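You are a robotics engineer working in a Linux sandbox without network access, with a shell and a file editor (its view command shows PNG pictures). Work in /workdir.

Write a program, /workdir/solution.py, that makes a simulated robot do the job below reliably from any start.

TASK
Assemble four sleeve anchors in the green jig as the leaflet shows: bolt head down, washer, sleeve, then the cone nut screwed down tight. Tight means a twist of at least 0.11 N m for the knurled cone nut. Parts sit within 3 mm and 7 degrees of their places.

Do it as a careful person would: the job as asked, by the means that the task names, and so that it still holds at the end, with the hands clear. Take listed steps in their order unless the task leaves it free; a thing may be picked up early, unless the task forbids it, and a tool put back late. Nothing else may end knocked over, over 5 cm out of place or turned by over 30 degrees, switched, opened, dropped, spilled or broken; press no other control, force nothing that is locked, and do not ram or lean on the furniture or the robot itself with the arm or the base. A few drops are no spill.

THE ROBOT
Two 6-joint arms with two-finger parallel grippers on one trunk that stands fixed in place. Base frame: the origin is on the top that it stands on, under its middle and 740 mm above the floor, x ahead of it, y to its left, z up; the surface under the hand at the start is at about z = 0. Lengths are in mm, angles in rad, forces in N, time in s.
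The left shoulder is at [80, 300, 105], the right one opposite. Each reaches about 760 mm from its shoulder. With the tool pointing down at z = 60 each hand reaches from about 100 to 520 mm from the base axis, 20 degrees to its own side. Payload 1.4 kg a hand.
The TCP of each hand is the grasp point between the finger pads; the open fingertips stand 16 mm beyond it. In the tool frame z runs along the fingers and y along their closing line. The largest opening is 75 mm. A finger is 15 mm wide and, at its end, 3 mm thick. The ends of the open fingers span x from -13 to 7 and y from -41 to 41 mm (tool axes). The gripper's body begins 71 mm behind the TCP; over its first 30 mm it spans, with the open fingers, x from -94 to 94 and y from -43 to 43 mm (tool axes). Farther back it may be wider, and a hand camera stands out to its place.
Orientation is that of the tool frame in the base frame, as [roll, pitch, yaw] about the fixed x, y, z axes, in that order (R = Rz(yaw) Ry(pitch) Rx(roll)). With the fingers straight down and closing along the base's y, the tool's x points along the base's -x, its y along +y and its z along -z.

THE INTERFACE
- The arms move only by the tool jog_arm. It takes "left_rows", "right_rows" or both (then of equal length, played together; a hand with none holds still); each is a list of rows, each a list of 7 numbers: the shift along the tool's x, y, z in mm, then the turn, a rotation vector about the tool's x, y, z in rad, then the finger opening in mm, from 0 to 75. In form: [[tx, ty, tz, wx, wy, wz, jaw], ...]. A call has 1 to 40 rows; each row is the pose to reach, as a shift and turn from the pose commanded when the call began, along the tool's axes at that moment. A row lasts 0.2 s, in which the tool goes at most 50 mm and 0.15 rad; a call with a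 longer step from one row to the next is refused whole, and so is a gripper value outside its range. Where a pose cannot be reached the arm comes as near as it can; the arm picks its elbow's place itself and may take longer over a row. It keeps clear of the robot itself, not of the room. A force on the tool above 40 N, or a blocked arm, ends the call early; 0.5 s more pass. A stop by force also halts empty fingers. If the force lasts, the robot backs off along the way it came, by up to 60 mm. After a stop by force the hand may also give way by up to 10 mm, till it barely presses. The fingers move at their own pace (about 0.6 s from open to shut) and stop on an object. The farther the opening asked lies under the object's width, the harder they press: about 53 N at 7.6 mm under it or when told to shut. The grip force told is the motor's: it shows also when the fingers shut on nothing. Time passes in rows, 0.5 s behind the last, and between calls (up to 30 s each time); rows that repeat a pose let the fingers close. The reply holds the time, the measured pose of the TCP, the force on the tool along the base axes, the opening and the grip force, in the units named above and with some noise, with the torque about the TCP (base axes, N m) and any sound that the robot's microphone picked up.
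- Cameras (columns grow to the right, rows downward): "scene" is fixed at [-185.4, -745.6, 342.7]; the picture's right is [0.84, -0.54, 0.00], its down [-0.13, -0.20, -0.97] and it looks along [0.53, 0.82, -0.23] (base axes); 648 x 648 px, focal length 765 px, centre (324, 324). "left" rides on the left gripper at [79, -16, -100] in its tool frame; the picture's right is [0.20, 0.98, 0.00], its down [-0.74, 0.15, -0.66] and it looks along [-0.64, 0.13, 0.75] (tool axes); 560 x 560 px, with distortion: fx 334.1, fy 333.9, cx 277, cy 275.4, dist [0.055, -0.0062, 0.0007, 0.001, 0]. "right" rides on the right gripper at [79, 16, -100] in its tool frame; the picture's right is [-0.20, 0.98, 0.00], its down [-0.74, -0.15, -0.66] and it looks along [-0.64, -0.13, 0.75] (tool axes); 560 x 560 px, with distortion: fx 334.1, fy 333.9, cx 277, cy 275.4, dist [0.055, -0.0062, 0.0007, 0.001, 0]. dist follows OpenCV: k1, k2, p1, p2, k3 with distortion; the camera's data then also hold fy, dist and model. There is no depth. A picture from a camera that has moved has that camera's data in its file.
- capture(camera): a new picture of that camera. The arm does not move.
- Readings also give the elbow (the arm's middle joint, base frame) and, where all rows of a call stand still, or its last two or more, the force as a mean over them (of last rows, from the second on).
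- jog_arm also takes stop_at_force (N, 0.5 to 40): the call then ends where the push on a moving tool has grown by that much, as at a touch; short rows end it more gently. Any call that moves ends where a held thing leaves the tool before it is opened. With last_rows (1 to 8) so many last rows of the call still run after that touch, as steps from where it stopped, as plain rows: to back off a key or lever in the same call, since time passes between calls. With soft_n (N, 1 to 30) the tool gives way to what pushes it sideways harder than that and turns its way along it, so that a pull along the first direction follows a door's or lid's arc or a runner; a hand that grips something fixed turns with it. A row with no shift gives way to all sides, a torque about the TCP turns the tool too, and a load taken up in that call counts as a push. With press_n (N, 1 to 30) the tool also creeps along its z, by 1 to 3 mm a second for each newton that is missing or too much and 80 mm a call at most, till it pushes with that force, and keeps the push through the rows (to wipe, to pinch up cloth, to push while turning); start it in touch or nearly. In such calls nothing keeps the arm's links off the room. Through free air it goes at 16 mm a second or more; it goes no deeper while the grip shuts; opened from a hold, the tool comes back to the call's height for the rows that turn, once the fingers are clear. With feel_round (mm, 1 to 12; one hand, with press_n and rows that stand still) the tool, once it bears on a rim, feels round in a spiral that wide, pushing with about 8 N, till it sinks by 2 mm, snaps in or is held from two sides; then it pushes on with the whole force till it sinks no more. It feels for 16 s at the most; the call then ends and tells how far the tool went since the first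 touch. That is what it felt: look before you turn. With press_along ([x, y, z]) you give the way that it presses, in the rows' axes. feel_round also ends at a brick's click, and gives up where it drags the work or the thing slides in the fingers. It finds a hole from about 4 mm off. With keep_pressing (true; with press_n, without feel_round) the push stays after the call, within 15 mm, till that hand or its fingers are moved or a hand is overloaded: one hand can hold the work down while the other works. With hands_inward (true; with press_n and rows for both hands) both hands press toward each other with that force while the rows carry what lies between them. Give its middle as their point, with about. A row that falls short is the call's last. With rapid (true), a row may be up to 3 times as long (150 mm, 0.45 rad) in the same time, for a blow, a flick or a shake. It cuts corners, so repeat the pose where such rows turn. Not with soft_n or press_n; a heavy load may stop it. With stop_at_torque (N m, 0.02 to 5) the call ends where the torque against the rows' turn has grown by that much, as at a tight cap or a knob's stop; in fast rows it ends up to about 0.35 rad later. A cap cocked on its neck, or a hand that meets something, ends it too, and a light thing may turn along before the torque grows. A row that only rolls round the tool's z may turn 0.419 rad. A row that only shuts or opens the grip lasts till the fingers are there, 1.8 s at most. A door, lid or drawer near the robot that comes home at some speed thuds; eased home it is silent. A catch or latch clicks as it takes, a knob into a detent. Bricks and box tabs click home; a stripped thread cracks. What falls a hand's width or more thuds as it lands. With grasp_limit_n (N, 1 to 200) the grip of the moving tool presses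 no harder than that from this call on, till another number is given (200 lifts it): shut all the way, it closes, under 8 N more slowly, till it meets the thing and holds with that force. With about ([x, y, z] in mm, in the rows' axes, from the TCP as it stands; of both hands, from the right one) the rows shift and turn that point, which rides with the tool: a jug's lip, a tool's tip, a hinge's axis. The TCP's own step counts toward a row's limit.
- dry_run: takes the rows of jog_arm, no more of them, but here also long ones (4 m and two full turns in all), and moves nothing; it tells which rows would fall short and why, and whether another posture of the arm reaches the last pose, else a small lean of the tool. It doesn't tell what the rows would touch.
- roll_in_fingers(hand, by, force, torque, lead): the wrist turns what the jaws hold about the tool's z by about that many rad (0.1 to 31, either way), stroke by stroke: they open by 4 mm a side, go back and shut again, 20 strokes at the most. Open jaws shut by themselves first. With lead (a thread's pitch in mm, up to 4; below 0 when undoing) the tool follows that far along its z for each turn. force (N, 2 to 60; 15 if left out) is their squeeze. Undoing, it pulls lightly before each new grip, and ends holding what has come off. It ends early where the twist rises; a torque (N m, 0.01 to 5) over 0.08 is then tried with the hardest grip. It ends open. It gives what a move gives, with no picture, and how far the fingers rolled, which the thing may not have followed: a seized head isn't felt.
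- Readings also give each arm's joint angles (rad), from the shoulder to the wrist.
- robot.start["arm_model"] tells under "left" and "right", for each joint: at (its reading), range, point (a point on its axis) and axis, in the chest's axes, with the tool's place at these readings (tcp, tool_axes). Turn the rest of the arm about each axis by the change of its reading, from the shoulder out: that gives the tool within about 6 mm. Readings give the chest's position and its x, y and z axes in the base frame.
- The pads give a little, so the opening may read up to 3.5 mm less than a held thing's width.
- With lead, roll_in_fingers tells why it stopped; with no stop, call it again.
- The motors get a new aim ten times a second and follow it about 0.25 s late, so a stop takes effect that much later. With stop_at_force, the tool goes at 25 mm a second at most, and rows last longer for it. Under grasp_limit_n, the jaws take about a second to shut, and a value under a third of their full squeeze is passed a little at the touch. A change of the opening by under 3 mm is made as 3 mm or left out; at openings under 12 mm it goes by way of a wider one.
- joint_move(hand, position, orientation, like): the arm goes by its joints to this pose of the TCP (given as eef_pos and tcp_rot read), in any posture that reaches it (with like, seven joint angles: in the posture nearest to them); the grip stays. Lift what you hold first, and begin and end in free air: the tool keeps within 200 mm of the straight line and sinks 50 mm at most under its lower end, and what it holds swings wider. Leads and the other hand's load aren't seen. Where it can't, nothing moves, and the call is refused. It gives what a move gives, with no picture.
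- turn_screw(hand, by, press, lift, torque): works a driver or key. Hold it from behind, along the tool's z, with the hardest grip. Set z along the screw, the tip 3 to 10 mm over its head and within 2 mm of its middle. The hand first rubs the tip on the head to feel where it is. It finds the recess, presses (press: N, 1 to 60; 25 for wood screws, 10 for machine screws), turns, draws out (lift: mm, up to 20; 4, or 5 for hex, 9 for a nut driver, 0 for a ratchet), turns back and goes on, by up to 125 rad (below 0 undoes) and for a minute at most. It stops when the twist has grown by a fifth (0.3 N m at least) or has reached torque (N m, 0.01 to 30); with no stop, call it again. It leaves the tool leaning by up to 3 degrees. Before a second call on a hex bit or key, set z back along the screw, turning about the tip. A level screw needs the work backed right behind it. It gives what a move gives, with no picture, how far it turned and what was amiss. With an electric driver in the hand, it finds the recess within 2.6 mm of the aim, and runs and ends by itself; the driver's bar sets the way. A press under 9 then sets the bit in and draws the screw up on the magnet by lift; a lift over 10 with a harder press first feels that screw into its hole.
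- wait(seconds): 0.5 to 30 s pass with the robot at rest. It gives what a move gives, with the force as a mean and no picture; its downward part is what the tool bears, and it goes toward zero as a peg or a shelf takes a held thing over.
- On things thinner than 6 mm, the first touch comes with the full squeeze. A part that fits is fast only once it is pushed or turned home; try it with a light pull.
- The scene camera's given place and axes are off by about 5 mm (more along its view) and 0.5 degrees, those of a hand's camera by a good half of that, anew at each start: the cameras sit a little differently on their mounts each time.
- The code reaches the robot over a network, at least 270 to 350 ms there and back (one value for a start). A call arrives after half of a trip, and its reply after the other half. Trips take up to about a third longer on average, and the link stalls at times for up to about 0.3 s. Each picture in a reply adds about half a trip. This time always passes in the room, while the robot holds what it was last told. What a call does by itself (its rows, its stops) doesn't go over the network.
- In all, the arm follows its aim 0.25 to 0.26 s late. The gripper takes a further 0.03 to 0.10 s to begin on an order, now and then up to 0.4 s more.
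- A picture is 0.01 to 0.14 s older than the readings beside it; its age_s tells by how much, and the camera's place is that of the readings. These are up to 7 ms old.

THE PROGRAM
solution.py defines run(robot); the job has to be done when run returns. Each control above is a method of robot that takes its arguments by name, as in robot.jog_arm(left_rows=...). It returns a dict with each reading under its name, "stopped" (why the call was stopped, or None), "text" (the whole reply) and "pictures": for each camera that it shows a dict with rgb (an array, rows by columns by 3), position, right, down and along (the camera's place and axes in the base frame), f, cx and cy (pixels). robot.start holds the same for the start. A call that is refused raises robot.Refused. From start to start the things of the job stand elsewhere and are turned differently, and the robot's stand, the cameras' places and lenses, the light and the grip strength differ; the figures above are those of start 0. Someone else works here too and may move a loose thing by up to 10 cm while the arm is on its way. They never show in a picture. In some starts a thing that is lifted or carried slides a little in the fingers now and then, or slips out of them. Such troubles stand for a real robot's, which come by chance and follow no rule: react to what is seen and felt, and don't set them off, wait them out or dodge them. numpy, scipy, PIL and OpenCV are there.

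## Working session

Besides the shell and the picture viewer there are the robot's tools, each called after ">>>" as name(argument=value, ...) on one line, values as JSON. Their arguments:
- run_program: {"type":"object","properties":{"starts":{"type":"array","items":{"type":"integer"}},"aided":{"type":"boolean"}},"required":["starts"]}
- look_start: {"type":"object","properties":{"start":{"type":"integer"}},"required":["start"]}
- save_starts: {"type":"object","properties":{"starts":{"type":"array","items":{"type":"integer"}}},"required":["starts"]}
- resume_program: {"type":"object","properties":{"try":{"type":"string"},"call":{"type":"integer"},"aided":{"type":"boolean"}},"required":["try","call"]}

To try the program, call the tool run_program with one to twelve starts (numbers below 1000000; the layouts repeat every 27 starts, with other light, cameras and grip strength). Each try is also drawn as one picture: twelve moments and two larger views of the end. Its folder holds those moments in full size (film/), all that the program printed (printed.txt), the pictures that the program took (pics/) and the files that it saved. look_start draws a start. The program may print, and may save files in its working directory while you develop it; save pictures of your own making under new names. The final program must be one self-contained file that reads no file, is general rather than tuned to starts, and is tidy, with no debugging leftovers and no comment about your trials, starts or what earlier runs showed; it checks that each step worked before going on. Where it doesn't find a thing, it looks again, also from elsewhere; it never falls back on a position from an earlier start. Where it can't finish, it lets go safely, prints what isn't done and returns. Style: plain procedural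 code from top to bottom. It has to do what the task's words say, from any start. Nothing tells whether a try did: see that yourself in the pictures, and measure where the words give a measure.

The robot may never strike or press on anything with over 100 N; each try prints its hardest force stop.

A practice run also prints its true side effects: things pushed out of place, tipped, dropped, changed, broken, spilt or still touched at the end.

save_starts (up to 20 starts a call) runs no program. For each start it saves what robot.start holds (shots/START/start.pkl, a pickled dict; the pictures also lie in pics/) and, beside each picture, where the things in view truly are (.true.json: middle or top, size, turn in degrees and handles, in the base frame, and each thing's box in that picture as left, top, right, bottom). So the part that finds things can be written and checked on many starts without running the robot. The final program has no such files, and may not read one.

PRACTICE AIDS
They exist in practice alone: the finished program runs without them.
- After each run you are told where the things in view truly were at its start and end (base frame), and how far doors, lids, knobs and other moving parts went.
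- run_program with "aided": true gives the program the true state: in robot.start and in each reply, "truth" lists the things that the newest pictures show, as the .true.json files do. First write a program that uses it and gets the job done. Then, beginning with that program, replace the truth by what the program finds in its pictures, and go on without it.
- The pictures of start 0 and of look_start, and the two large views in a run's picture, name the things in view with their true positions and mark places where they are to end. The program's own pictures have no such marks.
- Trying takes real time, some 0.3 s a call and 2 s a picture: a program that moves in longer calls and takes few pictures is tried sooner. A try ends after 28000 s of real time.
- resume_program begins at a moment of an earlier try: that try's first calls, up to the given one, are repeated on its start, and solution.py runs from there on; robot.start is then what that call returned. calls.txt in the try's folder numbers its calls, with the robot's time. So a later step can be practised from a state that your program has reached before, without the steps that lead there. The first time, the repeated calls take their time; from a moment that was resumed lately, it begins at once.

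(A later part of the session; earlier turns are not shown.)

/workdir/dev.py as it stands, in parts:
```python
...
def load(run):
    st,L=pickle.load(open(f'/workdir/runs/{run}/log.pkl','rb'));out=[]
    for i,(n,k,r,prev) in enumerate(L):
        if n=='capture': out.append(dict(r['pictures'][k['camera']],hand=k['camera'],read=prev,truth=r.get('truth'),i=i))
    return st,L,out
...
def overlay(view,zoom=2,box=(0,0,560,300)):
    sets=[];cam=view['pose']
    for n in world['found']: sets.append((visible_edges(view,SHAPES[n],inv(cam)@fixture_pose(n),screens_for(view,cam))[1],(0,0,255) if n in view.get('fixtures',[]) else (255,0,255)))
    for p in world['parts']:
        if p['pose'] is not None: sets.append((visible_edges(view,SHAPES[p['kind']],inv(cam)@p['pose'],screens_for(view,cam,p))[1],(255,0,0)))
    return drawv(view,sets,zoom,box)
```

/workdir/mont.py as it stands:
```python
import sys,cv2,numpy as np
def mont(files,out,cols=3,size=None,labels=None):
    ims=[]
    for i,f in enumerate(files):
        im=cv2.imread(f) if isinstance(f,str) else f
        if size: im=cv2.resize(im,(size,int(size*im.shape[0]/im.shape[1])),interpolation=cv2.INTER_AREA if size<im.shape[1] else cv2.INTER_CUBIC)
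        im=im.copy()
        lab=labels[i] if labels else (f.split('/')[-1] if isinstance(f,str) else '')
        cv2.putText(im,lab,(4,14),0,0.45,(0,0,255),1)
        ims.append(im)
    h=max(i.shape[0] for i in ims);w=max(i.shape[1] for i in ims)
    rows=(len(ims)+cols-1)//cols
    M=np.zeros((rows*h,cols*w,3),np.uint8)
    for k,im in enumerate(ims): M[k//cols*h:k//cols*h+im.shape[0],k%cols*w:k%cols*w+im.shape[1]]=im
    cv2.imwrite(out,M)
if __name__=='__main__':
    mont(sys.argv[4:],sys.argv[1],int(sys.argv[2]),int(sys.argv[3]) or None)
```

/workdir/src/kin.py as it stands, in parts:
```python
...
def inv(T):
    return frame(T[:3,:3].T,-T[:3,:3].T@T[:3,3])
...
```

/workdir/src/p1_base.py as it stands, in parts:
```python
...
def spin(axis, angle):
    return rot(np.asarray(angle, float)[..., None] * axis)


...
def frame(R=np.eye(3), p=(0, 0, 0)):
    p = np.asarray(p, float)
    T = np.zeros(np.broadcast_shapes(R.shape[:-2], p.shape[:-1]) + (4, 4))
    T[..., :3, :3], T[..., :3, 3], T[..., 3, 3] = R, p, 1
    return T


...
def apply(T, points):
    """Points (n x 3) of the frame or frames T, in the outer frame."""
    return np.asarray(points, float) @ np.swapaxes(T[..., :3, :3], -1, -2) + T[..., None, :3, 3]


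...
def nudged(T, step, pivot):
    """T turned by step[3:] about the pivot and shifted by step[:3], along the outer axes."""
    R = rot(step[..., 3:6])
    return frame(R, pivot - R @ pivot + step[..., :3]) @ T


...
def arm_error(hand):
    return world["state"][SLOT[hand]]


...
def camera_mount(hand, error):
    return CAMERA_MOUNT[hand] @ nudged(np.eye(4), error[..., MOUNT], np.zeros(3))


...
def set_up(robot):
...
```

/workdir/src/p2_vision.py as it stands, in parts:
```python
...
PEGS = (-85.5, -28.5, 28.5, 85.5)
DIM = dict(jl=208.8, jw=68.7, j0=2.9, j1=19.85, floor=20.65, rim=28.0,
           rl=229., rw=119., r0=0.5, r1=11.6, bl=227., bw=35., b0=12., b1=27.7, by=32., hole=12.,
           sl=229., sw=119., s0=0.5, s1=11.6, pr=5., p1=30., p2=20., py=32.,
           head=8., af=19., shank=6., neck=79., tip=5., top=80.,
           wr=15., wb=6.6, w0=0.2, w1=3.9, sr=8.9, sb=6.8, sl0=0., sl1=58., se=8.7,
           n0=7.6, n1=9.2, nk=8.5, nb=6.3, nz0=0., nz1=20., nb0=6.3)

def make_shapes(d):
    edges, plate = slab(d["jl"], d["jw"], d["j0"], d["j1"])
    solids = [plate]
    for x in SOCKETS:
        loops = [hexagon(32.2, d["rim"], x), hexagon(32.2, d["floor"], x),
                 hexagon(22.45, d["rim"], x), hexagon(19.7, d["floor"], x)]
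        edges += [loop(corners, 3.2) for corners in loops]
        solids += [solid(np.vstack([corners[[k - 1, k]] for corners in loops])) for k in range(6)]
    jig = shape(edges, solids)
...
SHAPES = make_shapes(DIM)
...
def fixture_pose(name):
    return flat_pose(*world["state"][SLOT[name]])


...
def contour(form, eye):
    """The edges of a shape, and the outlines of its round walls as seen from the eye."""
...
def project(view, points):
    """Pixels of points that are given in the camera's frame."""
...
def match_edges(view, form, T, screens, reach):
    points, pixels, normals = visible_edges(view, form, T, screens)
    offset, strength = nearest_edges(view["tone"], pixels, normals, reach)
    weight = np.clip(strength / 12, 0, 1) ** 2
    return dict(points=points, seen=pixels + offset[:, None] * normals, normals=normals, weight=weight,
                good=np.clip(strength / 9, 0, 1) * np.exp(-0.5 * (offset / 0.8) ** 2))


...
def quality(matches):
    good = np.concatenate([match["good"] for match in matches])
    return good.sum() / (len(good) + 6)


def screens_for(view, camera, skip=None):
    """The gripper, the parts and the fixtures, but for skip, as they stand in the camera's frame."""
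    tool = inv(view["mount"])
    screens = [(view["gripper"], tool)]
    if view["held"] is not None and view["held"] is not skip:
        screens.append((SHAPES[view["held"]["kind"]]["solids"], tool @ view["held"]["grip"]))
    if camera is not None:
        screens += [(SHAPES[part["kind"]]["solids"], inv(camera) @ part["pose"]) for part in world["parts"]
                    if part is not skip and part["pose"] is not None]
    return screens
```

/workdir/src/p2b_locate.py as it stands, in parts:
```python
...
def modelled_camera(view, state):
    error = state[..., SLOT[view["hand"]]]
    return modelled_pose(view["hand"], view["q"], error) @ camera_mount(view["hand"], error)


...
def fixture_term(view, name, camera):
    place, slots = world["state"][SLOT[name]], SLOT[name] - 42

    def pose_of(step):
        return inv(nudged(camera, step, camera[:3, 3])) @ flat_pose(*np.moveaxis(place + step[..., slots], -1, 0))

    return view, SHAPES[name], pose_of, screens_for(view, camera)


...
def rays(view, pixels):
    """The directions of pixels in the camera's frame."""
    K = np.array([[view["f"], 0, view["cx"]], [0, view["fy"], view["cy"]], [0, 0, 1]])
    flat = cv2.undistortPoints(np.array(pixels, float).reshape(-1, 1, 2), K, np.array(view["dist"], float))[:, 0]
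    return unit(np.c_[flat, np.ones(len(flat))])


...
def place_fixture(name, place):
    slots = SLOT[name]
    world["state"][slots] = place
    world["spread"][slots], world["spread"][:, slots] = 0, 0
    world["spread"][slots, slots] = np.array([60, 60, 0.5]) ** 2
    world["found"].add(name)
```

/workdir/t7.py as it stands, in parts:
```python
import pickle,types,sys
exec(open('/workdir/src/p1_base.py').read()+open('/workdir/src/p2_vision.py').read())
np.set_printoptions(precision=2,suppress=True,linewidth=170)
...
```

View /workdir/v/a.png

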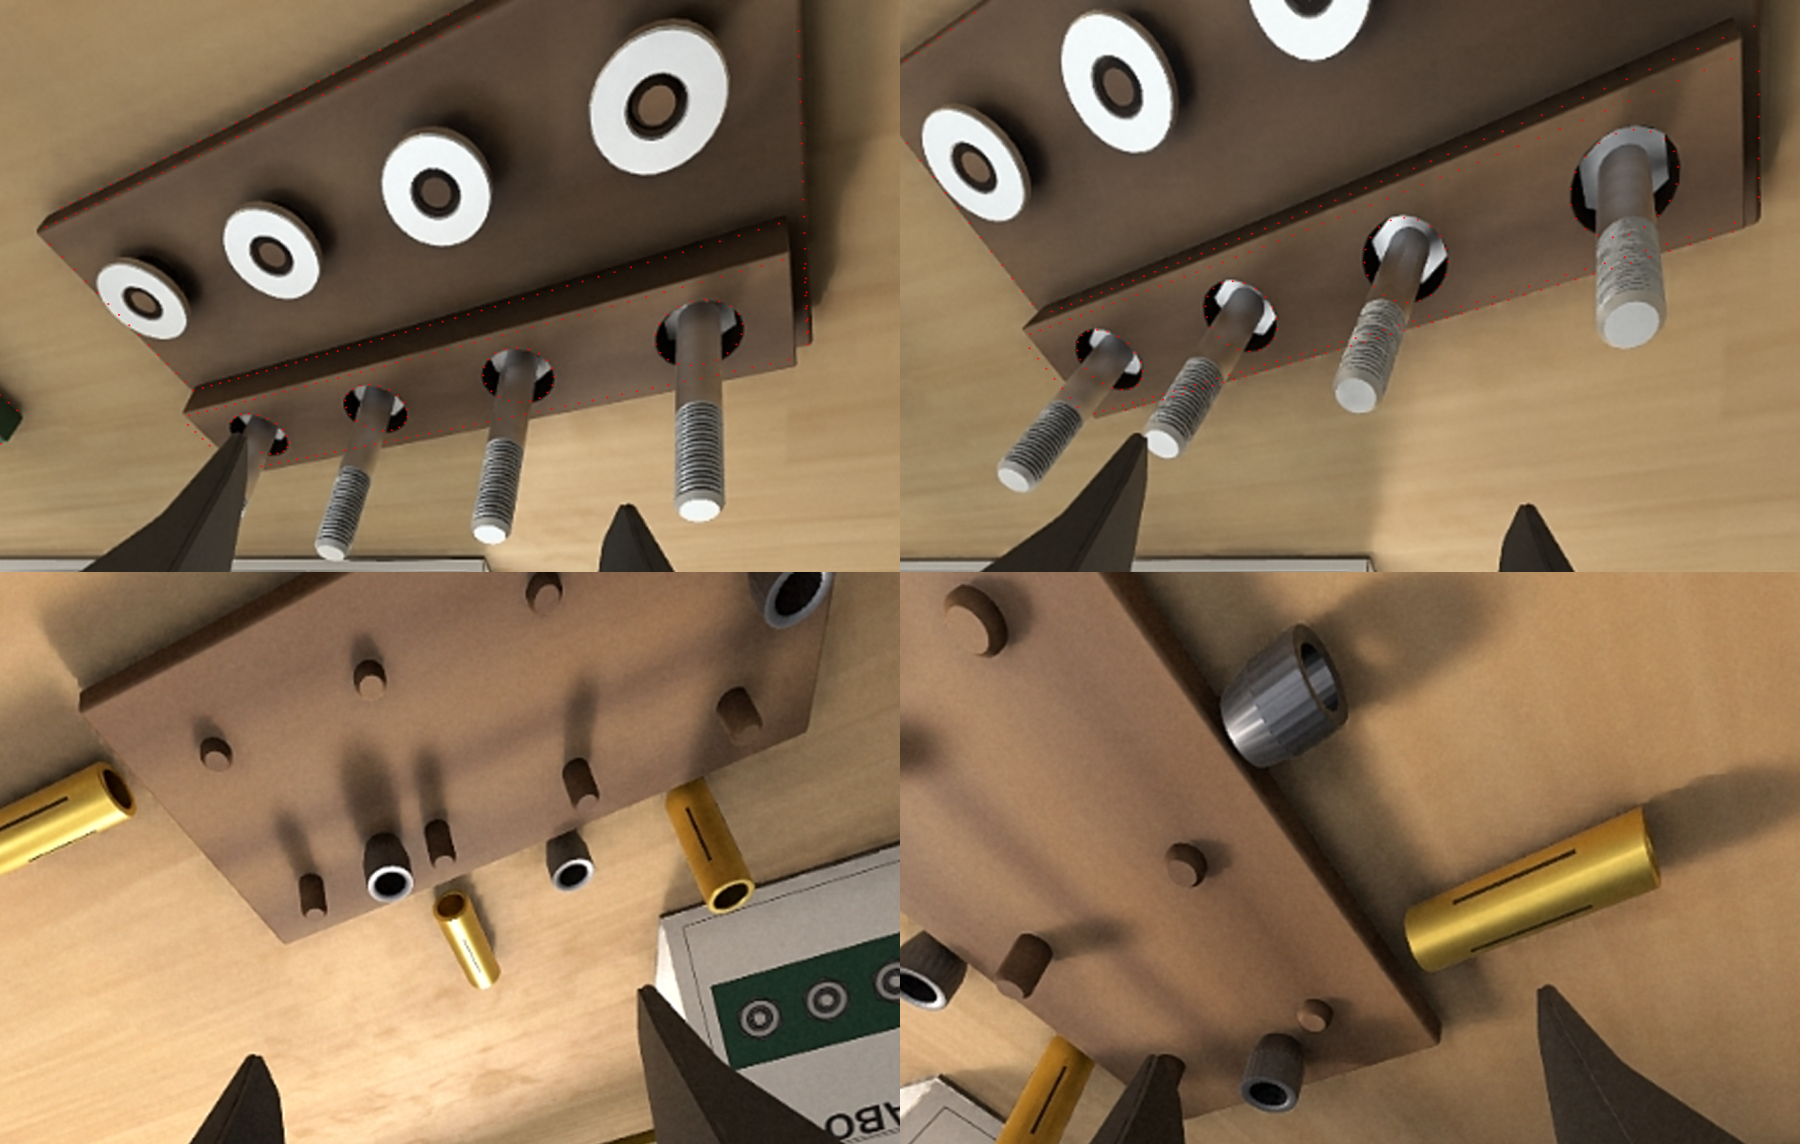

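```bash
cd /workdir; cat > t11.py <<'E'
from dev import *
st,L,P=load('006_start12');set_up(types.SimpleNamespace(start=st))
world['state'],world['spread'],views,tr=pickle.load(open('v/dim_in.pkl','rb'));world['found']={'jig','rack'}
views=views[-34:]
v=views[14];cam=modelled_camera(v,world['state'])
def ground(v,cam,px,z):
    r=rays(v,px)@cam[:3,:3].T;return cam[:3,3]+r*((z-cam[2,3])/r[:,2])[:,None]
c=ground(v,cam,np.array([[80,710-572],[287,943-572],[807,731-572]])*440/900+[60,0],12);print(c,np.linalg.norm(np.diff(c,axis=0),axis=1))
mid=(c[0]+c[2])/2;d=c[2]-c[1];place_fixture('board',[mid[0],mid[1],np.arctan2(d[1],d[0])]);print(world['state'][48:])
kinds={'hex bolt':'bolt','broad washer':'washer','anchor sleeve':'sleeve','knurled cone nut':'nut'};LEN=dict(bolt=80,washer=4,sleeve=58,nut=20)
objs=[dict(kind=n,pose=fixture_pose(n)) for n in FIXTURES]
for t in tr:
    if t['name'] in kinds:
        k=kinds[t['name']];R=spin(Z,np.radians(t['yaw']))
        if t['tilt']>45: R=spin(Z,np.radians(t['yaw']))@spin(Y,np.pi/2)
        ctr=np.array(t['centre'],float);
        if t['tilt']>45: ctr[2]=9.0 if k=='sleeve' else 9.2
        p=dict(kind=k,pose=frame(R,ctr-R[:,2]*LEN[k]/2),lying=t['tilt']>45);objs.append(p);world['parts'].append(p);print(k,t['centre'],t['yaw'],t['tilt'])
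for v in views: v['pose']=modelled_camera(v,world['state']);v['mount']=camera_mount(v['hand'],arm_error(v['hand']))
pickle.dump((objs,[v['pose'] for v in views]),open('v/objs.pkl','wb'))
mont([overlay(views[i],3,(60,0,500,280)) for i in(0,6,14,25)],'v/a.png',2,900)
E
python t11.py
```

```text
[[ 202.11 -343.87   12.  ]
 [ 321.17 -342.94   12.  ]
 [ 320.43 -114.56   12.  ]] [119.06 228.38]
[ 193.2    25.39    3.09  271.08  280.98   -1.5   261.27 -229.21    1.57]
bolt [297.0, 369.0, 52.0] -86.0 0
washer [233.0, 364.0, 23.0] -86.0 0
sleeve [159.0, -152.0, 9.0] -90.0 90
bolt [301.0, 312.0, 52.0] -86.0 0
washer [237.0, 307.0, 23.0] -86.0 0
sleeve [227.0, -384.0, 9.0] 0.0 90
bolt [305.0, 255.0, 52.0] -86.0 0
washer [241.0, 251.0, 23.0] -86.0 0
sleeve [366.0, -267.0, 9.0] -90.0 90
bolt [310.0, 199.0, 52.0] -86.0 0
washer [246.0, 194.0, 23.0] -86.0 0
sleeve [338.0, -157.0, 29.0] -65.0 0
nut [249.0, -135.0, 22.0] -173.0 0
nut [186.0, -218.0, 9.0] -90.0 90
nut [336.0, -211.0, 10.0] -159.0 0
```

View /workdir/v/a.png

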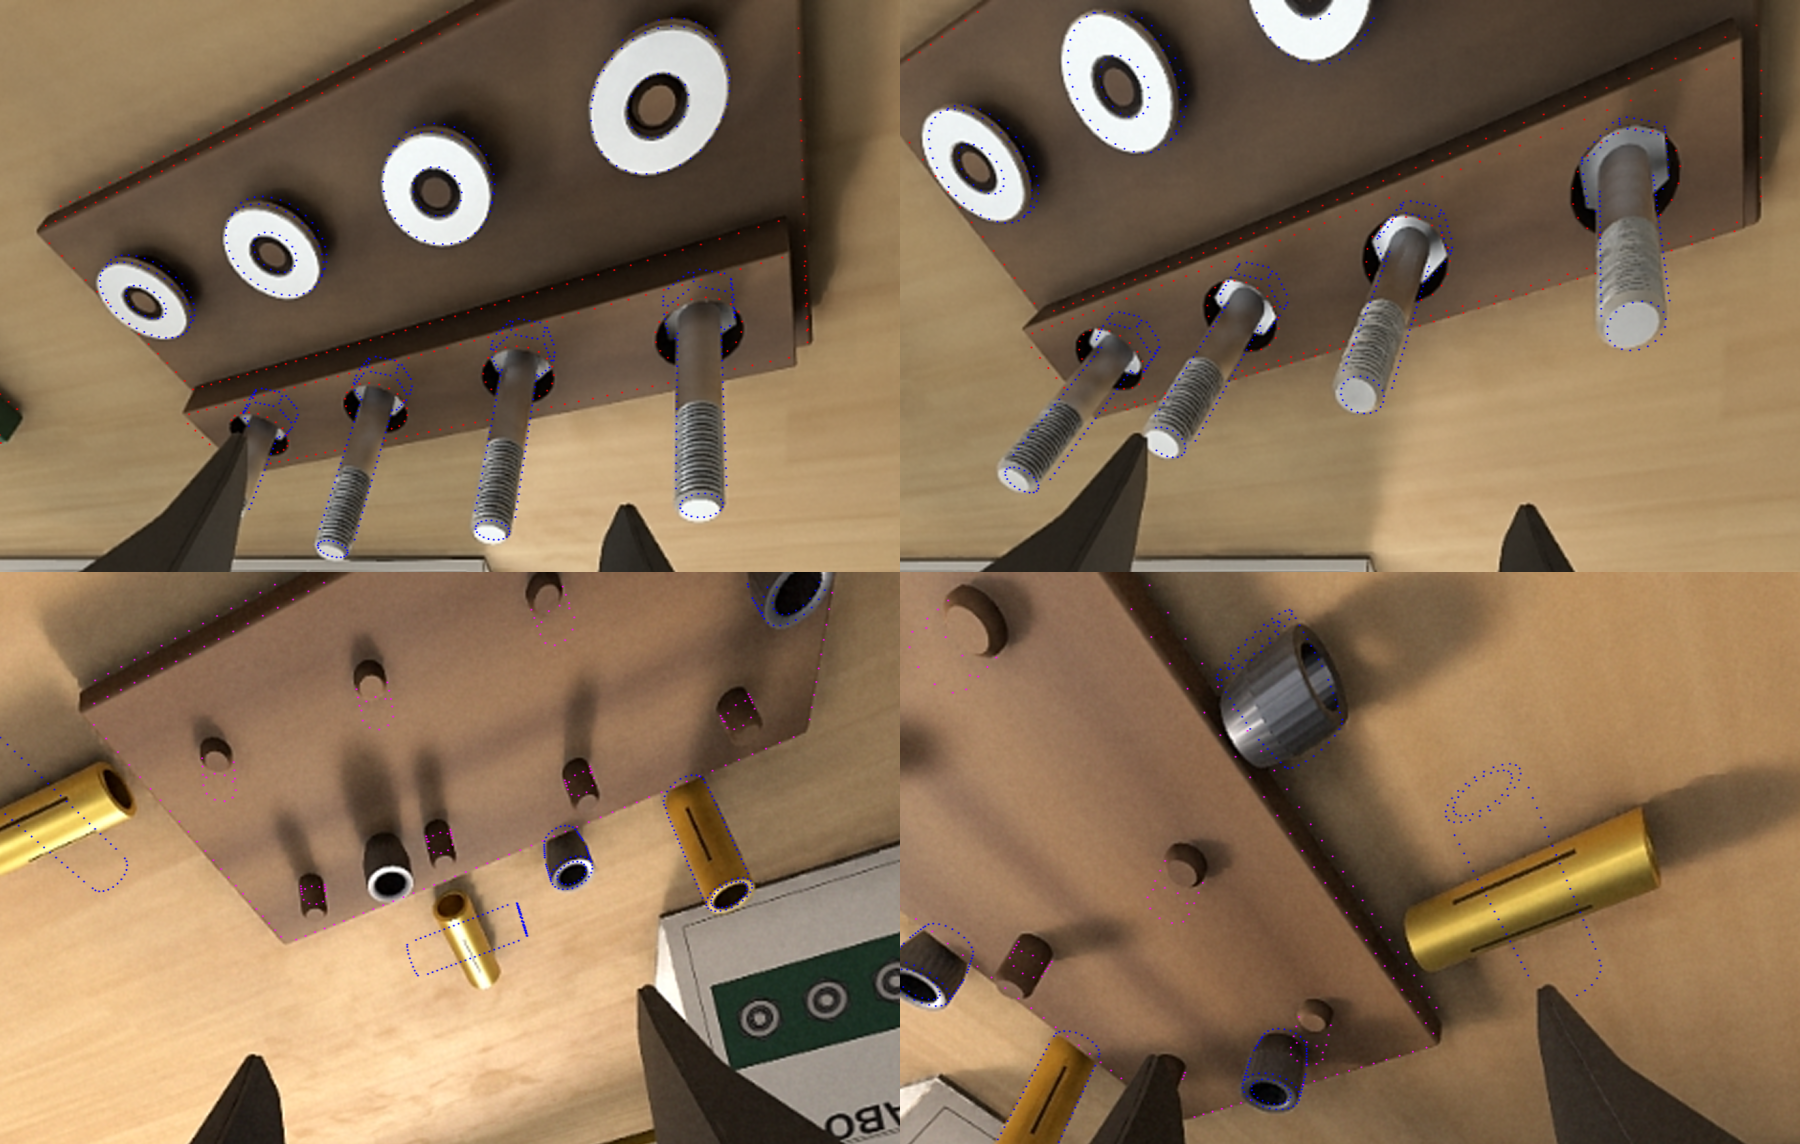

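```bash
cd /workdir; python - <<'E'
s=open('/workdir/src/p2_vision.py').read()
s=s.replace('''                    if part is not skip and part["pose"] is not None]
''','''                    if part is not skip and part["pose"] is not None]
        screens += [(SHAPES[name]["solids"], inv(camera) @ fixture_pose(name)) for name in FIXTURES
                    if name in world["found"] and name is not skip]
''').replace('bl=227., bw=35.','bl=222., bw=31.')
open('/workdir/src/p2_vision.py','w').write(s)
s=open('/workdir/src/p2b_locate.py').read()
s=s.replace("return view, SHAPES[name], pose_of, screens_for(view, camera)","return view, SHAPES[name], pose_of, screens_for(view, camera, name)")
open('/workdir/src/p2b_locate.py','w').write(s)
s=open('/workdir/dev.py').read()
s=s.replace("inv(cam)@fixture_pose(n),screens_for(view,cam))","inv(cam)@fixture_pose(n),screens_for(view,cam,n))")
open('/workdir/dev.py','w').write(s)
s=open('/workdir/src/p2_vision.py').read()
s=s.replace('name in world["found"] and name is not skip','name in world["found"] and name != skip')
open('/workdir/src/p2_vision.py','w').write(s)
s=open('t11.py').read()
s=s.replace("np.arctan2(d[1],d[0])]","np.arctan2(d[1],d[0])-np.pi]").replace("R=spin(Z,np.radians(t['yaw']))@spin(Y,np.pi/2)","R=spin(Z,np.radians(t['yaw']-90))@spin(Y,np.pi/2)").replace(";print(k,t['centre'],t['yaw'],t['tilt'])","")
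s=s[:s.index("pickle.dump((objs")]
s=s.replace("for t in tr:\n","tr.append(dict(name='knurled cone nut',centre=[307,-286,22],yaw=0,tilt=0))\nfor t in tr:\n")
s+='''
allv=pickle.load(open('v/dim_in.pkl','rb'))[2][:-34:2]
for v in allv: v['pose']=modelled_camera(v,world['state']);v['mount']=camera_mount(v['hand'],arm_error(v['hand']))
views=views+allv
g=ground(views[14],views[14]['pose'],np.array([[390,882-572]])*440/900+[60,0],32)[0];objs[-1]['pose'][:2,3]=g[:2];print(g)
D=dict(DIM);keys=[k for k in D if k not in('af','head','b0','sl0','nz0')];nd=len(keys)
base=[v['pose'] for v in views];cam=np.zeros((len(views),6));op=np.zeros((len(objs),6));o0=[o['pose'] for o in objs]
def full(form,eye): return contour(form,eye)
for it,reach in enumerate((4,3,3,2.2,2.2,1.6,1.6,1.6)):
    SH=make_shapes(D);SHAPES.update(SH);SP={k:make_shapes({**D,k:D[k]+1e-4}) for k in keys}
    N=nd+6*len(views)+6*len(objs);A=np.zeros((N,N));b=np.zeros(N);Q={}
    for j,o in enumerate(objs):
        o['pose']=nudged(o0[j],op[j],o0[j][:3,3])
        if j<3: world['state'][SLOT[o['kind']]]=[*o['pose'][:2,3],np.arctan2(o['pose'][1,0],o['pose'][0,0])]
    for i,v in enumerate(views):
        v['pose']=nudged(base[i],cam[i],base[i][:3,3])
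        for j,o in enumerate(objs):
            k=o['kind'];T=inv(v['pose'])@o['pose']
            if np.linalg.norm(T[:3,3])>(400 if j<3 else 300): continue
            m=match_edges(v,SH[k],T,screens_for(v,v['pose'],o if j>2 else k),reach)
            if len(m['points'])<12: continue
            eye=inv(T)[:3,3];E=contour(SH[k],eye)[:,:3];idx=np.abs(E[None]-m['points'][:,None]).sum(2).argmin(1)
            def res(pts,T): return ((m['seen']-project(v,apply(T,pts)))*m['normals']).sum(-1)
            r=res(E[idx],T);J=np.zeros((len(r),N))
            for c,kk in enumerate(keys):
                E2=contour(SP[kk][k],eye)[:,:3]
                if E2.shape==E.shape and np.abs(E2-E).max()>0: J[:,c]=(r-res(E2[idx],T))/1e-4
            e=np.eye(6)*1e-5
            J[:,nd+6*i:nd+6*i+6]=((r-res(E[idx],inv(nudged(base[i],cam[i]+e,base[i][:3,3]))@o['pose']))/1e-5).T
            c=nd+6*len(views)+6*j;J[:,c:c+6]=((r-res(E[idx],inv(v['pose'])@nudged(o0[j],op[j]+e,o0[j][:3,3])))/1e-5).T
            w=m['weight']/(1+(r/max(reach/4,.45))**2)**(1 if reach>2 else 2)
            u=np.flatnonzero(np.abs(J).sum(0));A[np.ix_(u,u)]+=J[:,u].T@(J[:,u]*w[:,None]);b[u]+=J[:,u].T@(w*r);Q.setdefault(k,[]).append(quality([m]))
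    so=np.array([[1,1,1e-3,1e-5,1e-5,.02] if not o.get('lying') else [1,1,.2,.003,.003,.03] for o in objs])
    sig=np.r_[np.full(nd,1.5),np.tile([.6]*3+[.003]*3,len(views)),so.ravel()];sig[keys.index('rim')]=.02
    x=np.r_[[D[k]-DIM[k] for k in keys],cam.ravel(),op.ravel()]
    C=np.linalg.inv(A+np.diag(1/sig**2));d=C@(b-x/sig**2)
    for c,k in enumerate(keys): D[k]+=d[c]
    cam+=d[nd:nd+cam.size].reshape(-1,6);op+=d[nd+cam.size:].reshape(-1,6)
    print(reach,{k:round(float(np.mean(q)),2) for k,q in Q.items()})
print(', '.join(f'{k}={D[k]:.2f}({np.sqrt(C[c,c]):.2f})' for c,k in enumerate(keys)));print(cam.std(0)*[1,1,1,57,57,57],cam.mean(0));print(op[:,[0,1,2,5]].T)
pickle.dump(D,open('v/D.pkl','wb'))
mont([overlay(views[i],3,(60,0,500,280)) for i in(0,6,14,25)],'v/a.png',2,900)
'''
open('t11.py','w').write(s)
E
time python t11.py
```

```text
[[ 202.11 -343.87   12.  ]
 [ 321.17 -342.94   12.  ]
 [ 320.43 -114.56   12.  ]] [119.06 228.38]
[ 193.2    25.39    3.09  271.08  280.98   -1.5   261.27 -229.21   -1.57]
[ 291.14 -280.13   32.  ]
4 {'rack': 0.35, 'bolt': 0.36, 'washer': 0.38, 'jig': 0.62, 'board': 0.4, 'sleeve': 0.36, 'nut': 0.37}
3 {'rack': 0.46, 'bolt': 0.55, 'washer': 0.61, 'jig': 0.77, 'board': 0.54, 'sleeve': 0.51, 'nut': 0.51}
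3 {'rack': 0.49, 'bolt': 0.63, 'washer': 0.72, 'jig': 0.79, 'board': 0.59, 'sleeve': 0.56, 'nut': 0.6}
2.2 {'rack': 0.52, 'bolt': 0.71, 'washer': 0.75, 'jig': 0.81, 'board': 0.63, 'sleeve': 0.6, 'nut': 0.68}
2.2 {'rack': 0.53, 'bolt': 0.75, 'washer': 0.76, 'jig': 0.82, 'board': 0.64, 'sleeve': 0.62, 'nut': 0.72}
1.6 {'rack': 0.55, 'bolt': 0.77, 'washer': 0.78, 'jig': 0.83, 'board': 0.66, 'sleeve': 0.64, 'nut': 0.74}
1.6 {'rack': 0.56, 'bolt': 0.77, 'washer': 0.78, 'jig': 0.83, 'board': 0.66, 'sleeve': 0.64, 'nut': 0.74}
1.6 {'rack': 0.57, 'bolt': 0.77, 'washer': 0.78, 'jig': 0.83, 'board': 0.66, 'sleeve': 0.64, 'nut': 0.75}
jl=209.04(0.15), jw=68.85(0.07), j0=2.95(0.09), j1=19.78(0.06), floor=20.57(0.05), rim=28.00(0.02), rl=230.32(0.17), rw=119.57(0.12), r0=2.18(0.15), r1=11.63(0.10), bl=220.51(0.19), bw=31.60(0.30), b1=28.21(0.09), by=31.27(0.15), hole=12.04(0.03), sl=229.51(0.16), sw=118.51(0.09), s0=1.51(0.14), s1=12.08(0.08), pr=4.70(0.04), p1=31.02(0.17), p2=17.96(0.16), py=31.40(0.06), shank=6.00(0.02), neck=79.00(1.50), tip=4.59(0.03), top=80.71(0.08), wr=14.82(0.02), wb=6.51(0.03), w0=0.57(0.08), w1=4.14(0.06), sr=8.86(0.03), sb=6.54(0.07), sl1=57.88(0.09), se=8.23(0.08), n0=7.43(0.05), n1=9.18(0.03), nk=7.97(0.34), nb=6.13(0.04), nz1=20.09(0.06), nb0=6.72(0.26)
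[0.3  0.46 0.36 0.13 0.08 0.13] [-0.01 -0.02 -0.26 -0.    0.   -0.  ]
[[-0.08  0.03 -0.49 -0.79 -0.89  0.53 -0.3  -0.4   0.19  0.12  0.17  1.22 -0.46 -0.27  0.72  0.35  0.3   0.93 -0.12]
 [-0.57  0.5  -0.28  0.36  0.25  0.28  0.22  0.18  0.21  0.22 -0.81  0.36 -0.65 -0.71  1.05  0.85  1.01  0.82 -0.27]
 [ 0.    0.    0.    0.    0.    0.08  0.    0.    0.07 -0.    0.   -0.02 -0.   -0.   -0.   -0.    0.21  0.    0.  ]
 [-0.    0.   -0.    0.   -0.    0.    0.    0.   -0.   -0.   -0.   -0.   -0.    0.   -0.    0.    0.01 -0.    0.  ]]
real	0m25.249s
user	0m25.729s
sys	0m0.453s
```

View /workdir/v/a.png

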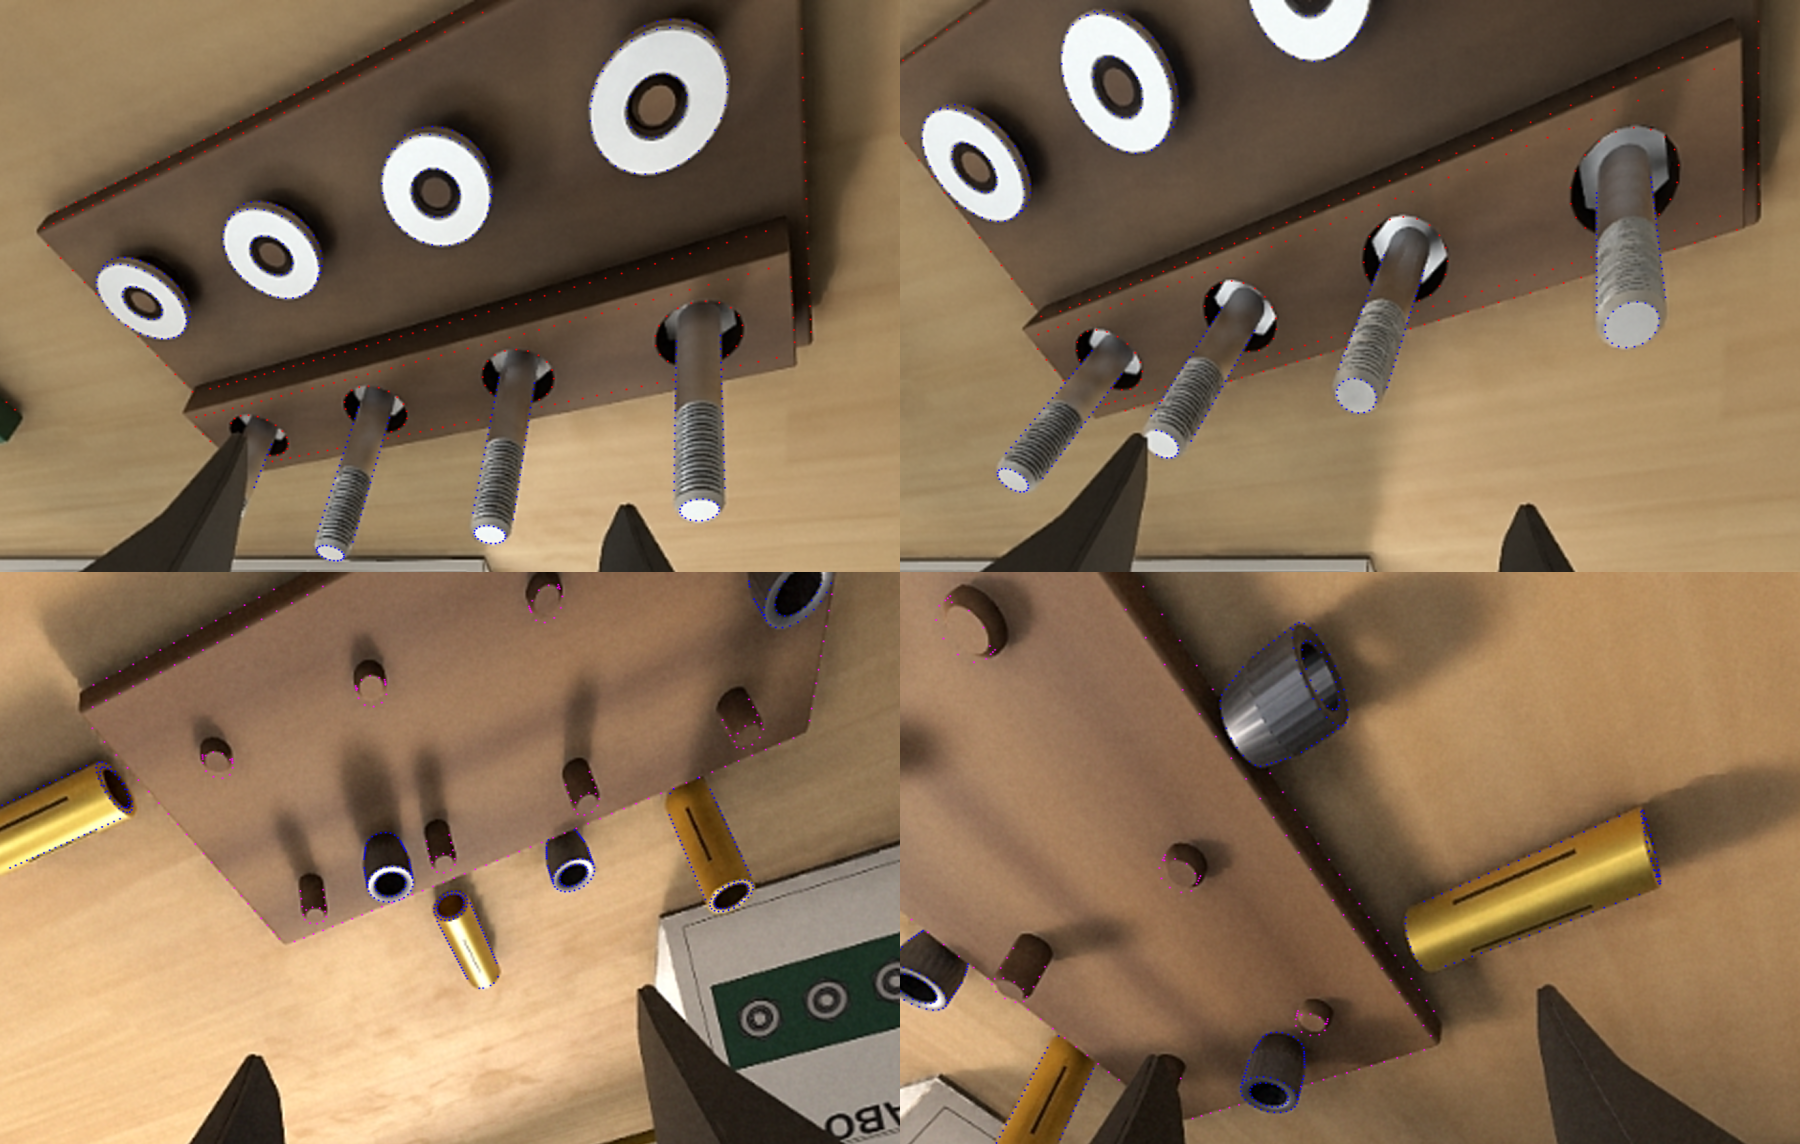

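```bash
cd /workdir; sed -i 's/bl=222., bw=31.,/bl=220., bw=28.,/; s/r0=0.5, r1=11.6/r0=2., r1=11.6/; s/p1=30., p2=20., py=32./p1=30.5, p2=18., py=31.5/' src/p2_vision.py; sed -i "s/mont(\[overlay(views\[i\],3,(60,0,500,280)) for i in(0,6,14,25)\]/mont([overlay(views[i],3,(60,0,500,280)) for i in(6,10)]/" t11.py; python t11.py | tail -8 | head -3
```

```text
1.6 {'rack': 0.61, 'bolt': 0.77, 'washer': 0.78, 'jig': 0.83, 'board': 0.67, 'sleeve': 0.64, 'nut': 0.74}
1.6 {'rack': 0.61, 'bolt': 0.77, 'washer': 0.78, 'jig': 0.83, 'board': 0.67, 'sleeve': 0.64, 'nut': 0.74}
jl=209.05(0.15), jw=68.86(0.07), j0=2.97(0.09), j1=19.79(0.06), floor=20.57(0.05), rim=28.00(0.02), rl=230.02(0.16), rw=120.13(0.11), r0=2.90(0.12), r1=11.96(0.09), bl=220.35(0.20), bw=26.73(0.16), b1=28.33(0.08), by=30.45(0.09), hole=12.03(0.03), sl=229.49(0.16), sw=118.49(0.09), s0=1.49(0.14), s1=12.08(0.08), pr=4.56(0.03), p1=31.15(0.15), p2=17.35(0.13), py=31.22(0.05), shank=6.00(0.02), neck=79.00(1.50), tip=4.59(0.03), top=80.74(0.08), wr=14.82(0.02), wb=6.51(0.03), w0=0.56(0.08), w1=4.14(0.06), sr=8.85(0.03), sb=6.53(0.07), sl1=57.87(0.09), se=8.22(0.08), n0=7.43(0.05), n1=9.17(0.03), nk=7.95(0.35), nb=6.13(0.04), nz1=20.11(0.06), nb0=6.73(0.26)
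```

View /workdir/v/a.png

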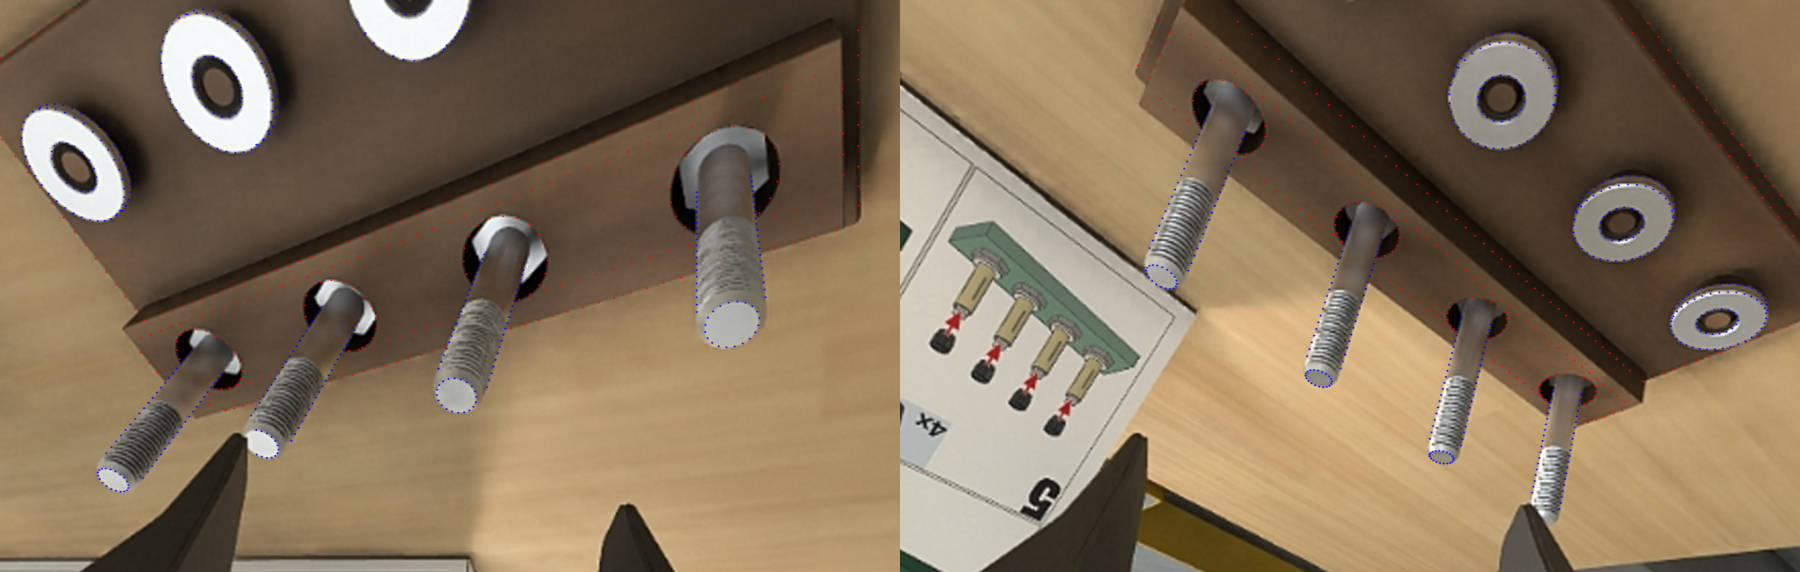

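```bash
cd /workdir; sed -i 's/bl=220., bw=28.,/bl=220., bw=41.,/' src/p2_vision.py; python t11.py | tail -7 | head -2
```

```text
1.6 {'rack': 0.85, 'bolt': 0.77, 'washer': 0.78, 'jig': 0.83, 'board': 0.67, 'sleeve': 0.64, 'nut': 0.74}
jl=209.05(0.15), jw=68.88(0.07), j0=2.96(0.09), j1=19.75(0.06), floor=20.55(0.05), rim=28.00(0.02), rl=230.19(0.16), rw=120.10(0.12), r0=2.61(0.12), r1=11.66(0.09), bl=220.58(0.18), bw=39.87(0.06), b1=27.94(0.05), by=32.08(0.05), hole=12.02(0.03), sl=229.45(0.16), sw=118.47(0.09), s0=1.49(0.14), s1=12.09(0.08), pr=4.55(0.03), p1=31.15(0.15), p2=17.36(0.13), py=31.22(0.05), shank=6.00(0.02), neck=79.00(1.50), tip=4.59(0.03), top=80.54(0.08), wr=14.82(0.02), wb=6.53(0.03), w0=0.42(0.07), w1=4.01(0.06), sr=8.85(0.03), sb=6.53(0.07), sl1=57.86(0.09), se=8.22(0.08), n0=7.43(0.05), n1=9.17(0.03), nk=7.95(0.35), nb=6.13(0.04), nz1=20.10(0.06), nb0=6.73(0.27)
```

View /workdir/v/a.png

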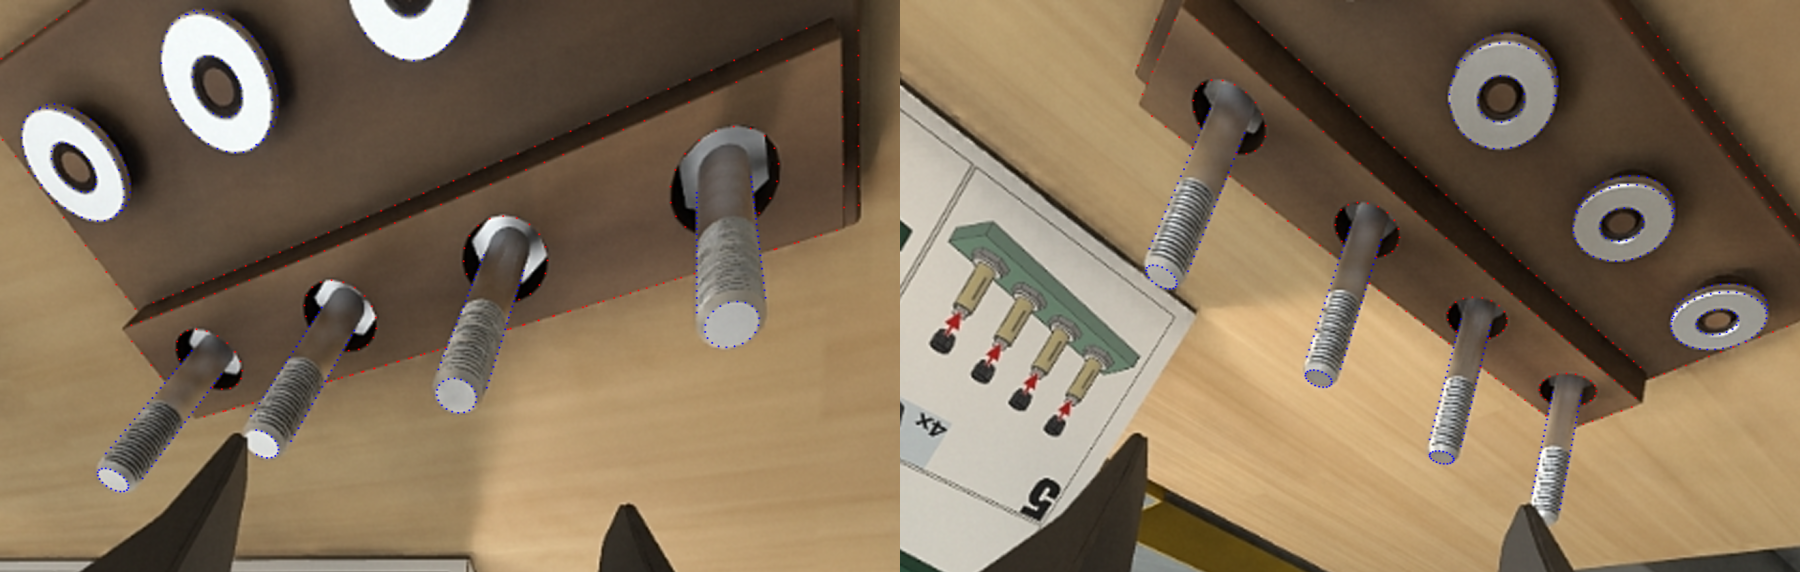

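```bash
cd /workdir; python - <<'E'
import re
s=open('src/p2_vision.py').read()
a=s.index('DIM = dict(');b=s.index('def make_shapes')
s=s[:a]+'''DIM = dict(jl=209.05, jw=68.9, j0=2.95, j1=19.75, floor=20.55, rim=28.0,
           rl=230., rw=120., r0=2.6, r1=11.7, bl=220.4, bw=39.9, b0=12., b1=28., by=32., hole=12.,
           sl=230., sw=120., s0=2.6, s1=11.7, pr=4.6, p1=30., p2=18., py=32.,
           head=8., af=19., shank=6., neck=79., tip=4.6, top=80.4,
           wr=14.82, wb=6.53, w0=0.4, w1=4., sr=8.85, sb=6.53, sl0=0., sl1=57.9, se=8.3,
           n0=7.43, n1=9.17, nk=8., nb=6.13, nz0=0., nz1=20.1, nb0=6.5)


'''+s[b:]
open('src/p2_vision.py','w').write(s)
E
sed -i "s/for i in(6,10)\]/for i in(17,19,22,27)]/" t11.py; python t11.py | tail -7 | head -3 | cut -c1-900 | sed 's/.*hole/hole/'
```

```text
1.6 {'rack': 0.85, 'bolt': 0.77, 'washer': 0.78, 'jig': 0.83, 'board': 0.67, 'sleeve': 0.63, 'nut': 0.74}
hole=12.01(0.03), sl=229.69(0.17), sw=118.60(0.09), s0=1.75(0.14), s1=12.03(0.08), pr=4.35(0.03), p1=31.18(0.14), p2=17.25(0.13), py=31.51(0.06), shank=6.00(0.02), neck=79.00(1.50), tip=4.59(0.03), top=80.55(0.08), wr=14.82(0.02), wb=6.53(0.03), w0=0.41(0.07), w1=4.02(0.06), sr=8.84(0.03), sb=6.47(0.07), sl1=57.85(0.11), se=7.45(0.10), n0=7.41(0.05), n1=9.17(0.03), nk=7.86(0.35), nb=6.12(0.04), nz1=20.13(0.06), nb0=6.79(0.27)
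[0.3  0.45 0.37 0.13 0.08 0.12] [-0.01 -0.02 -0.27 -0.    0.   -0.  ]
```

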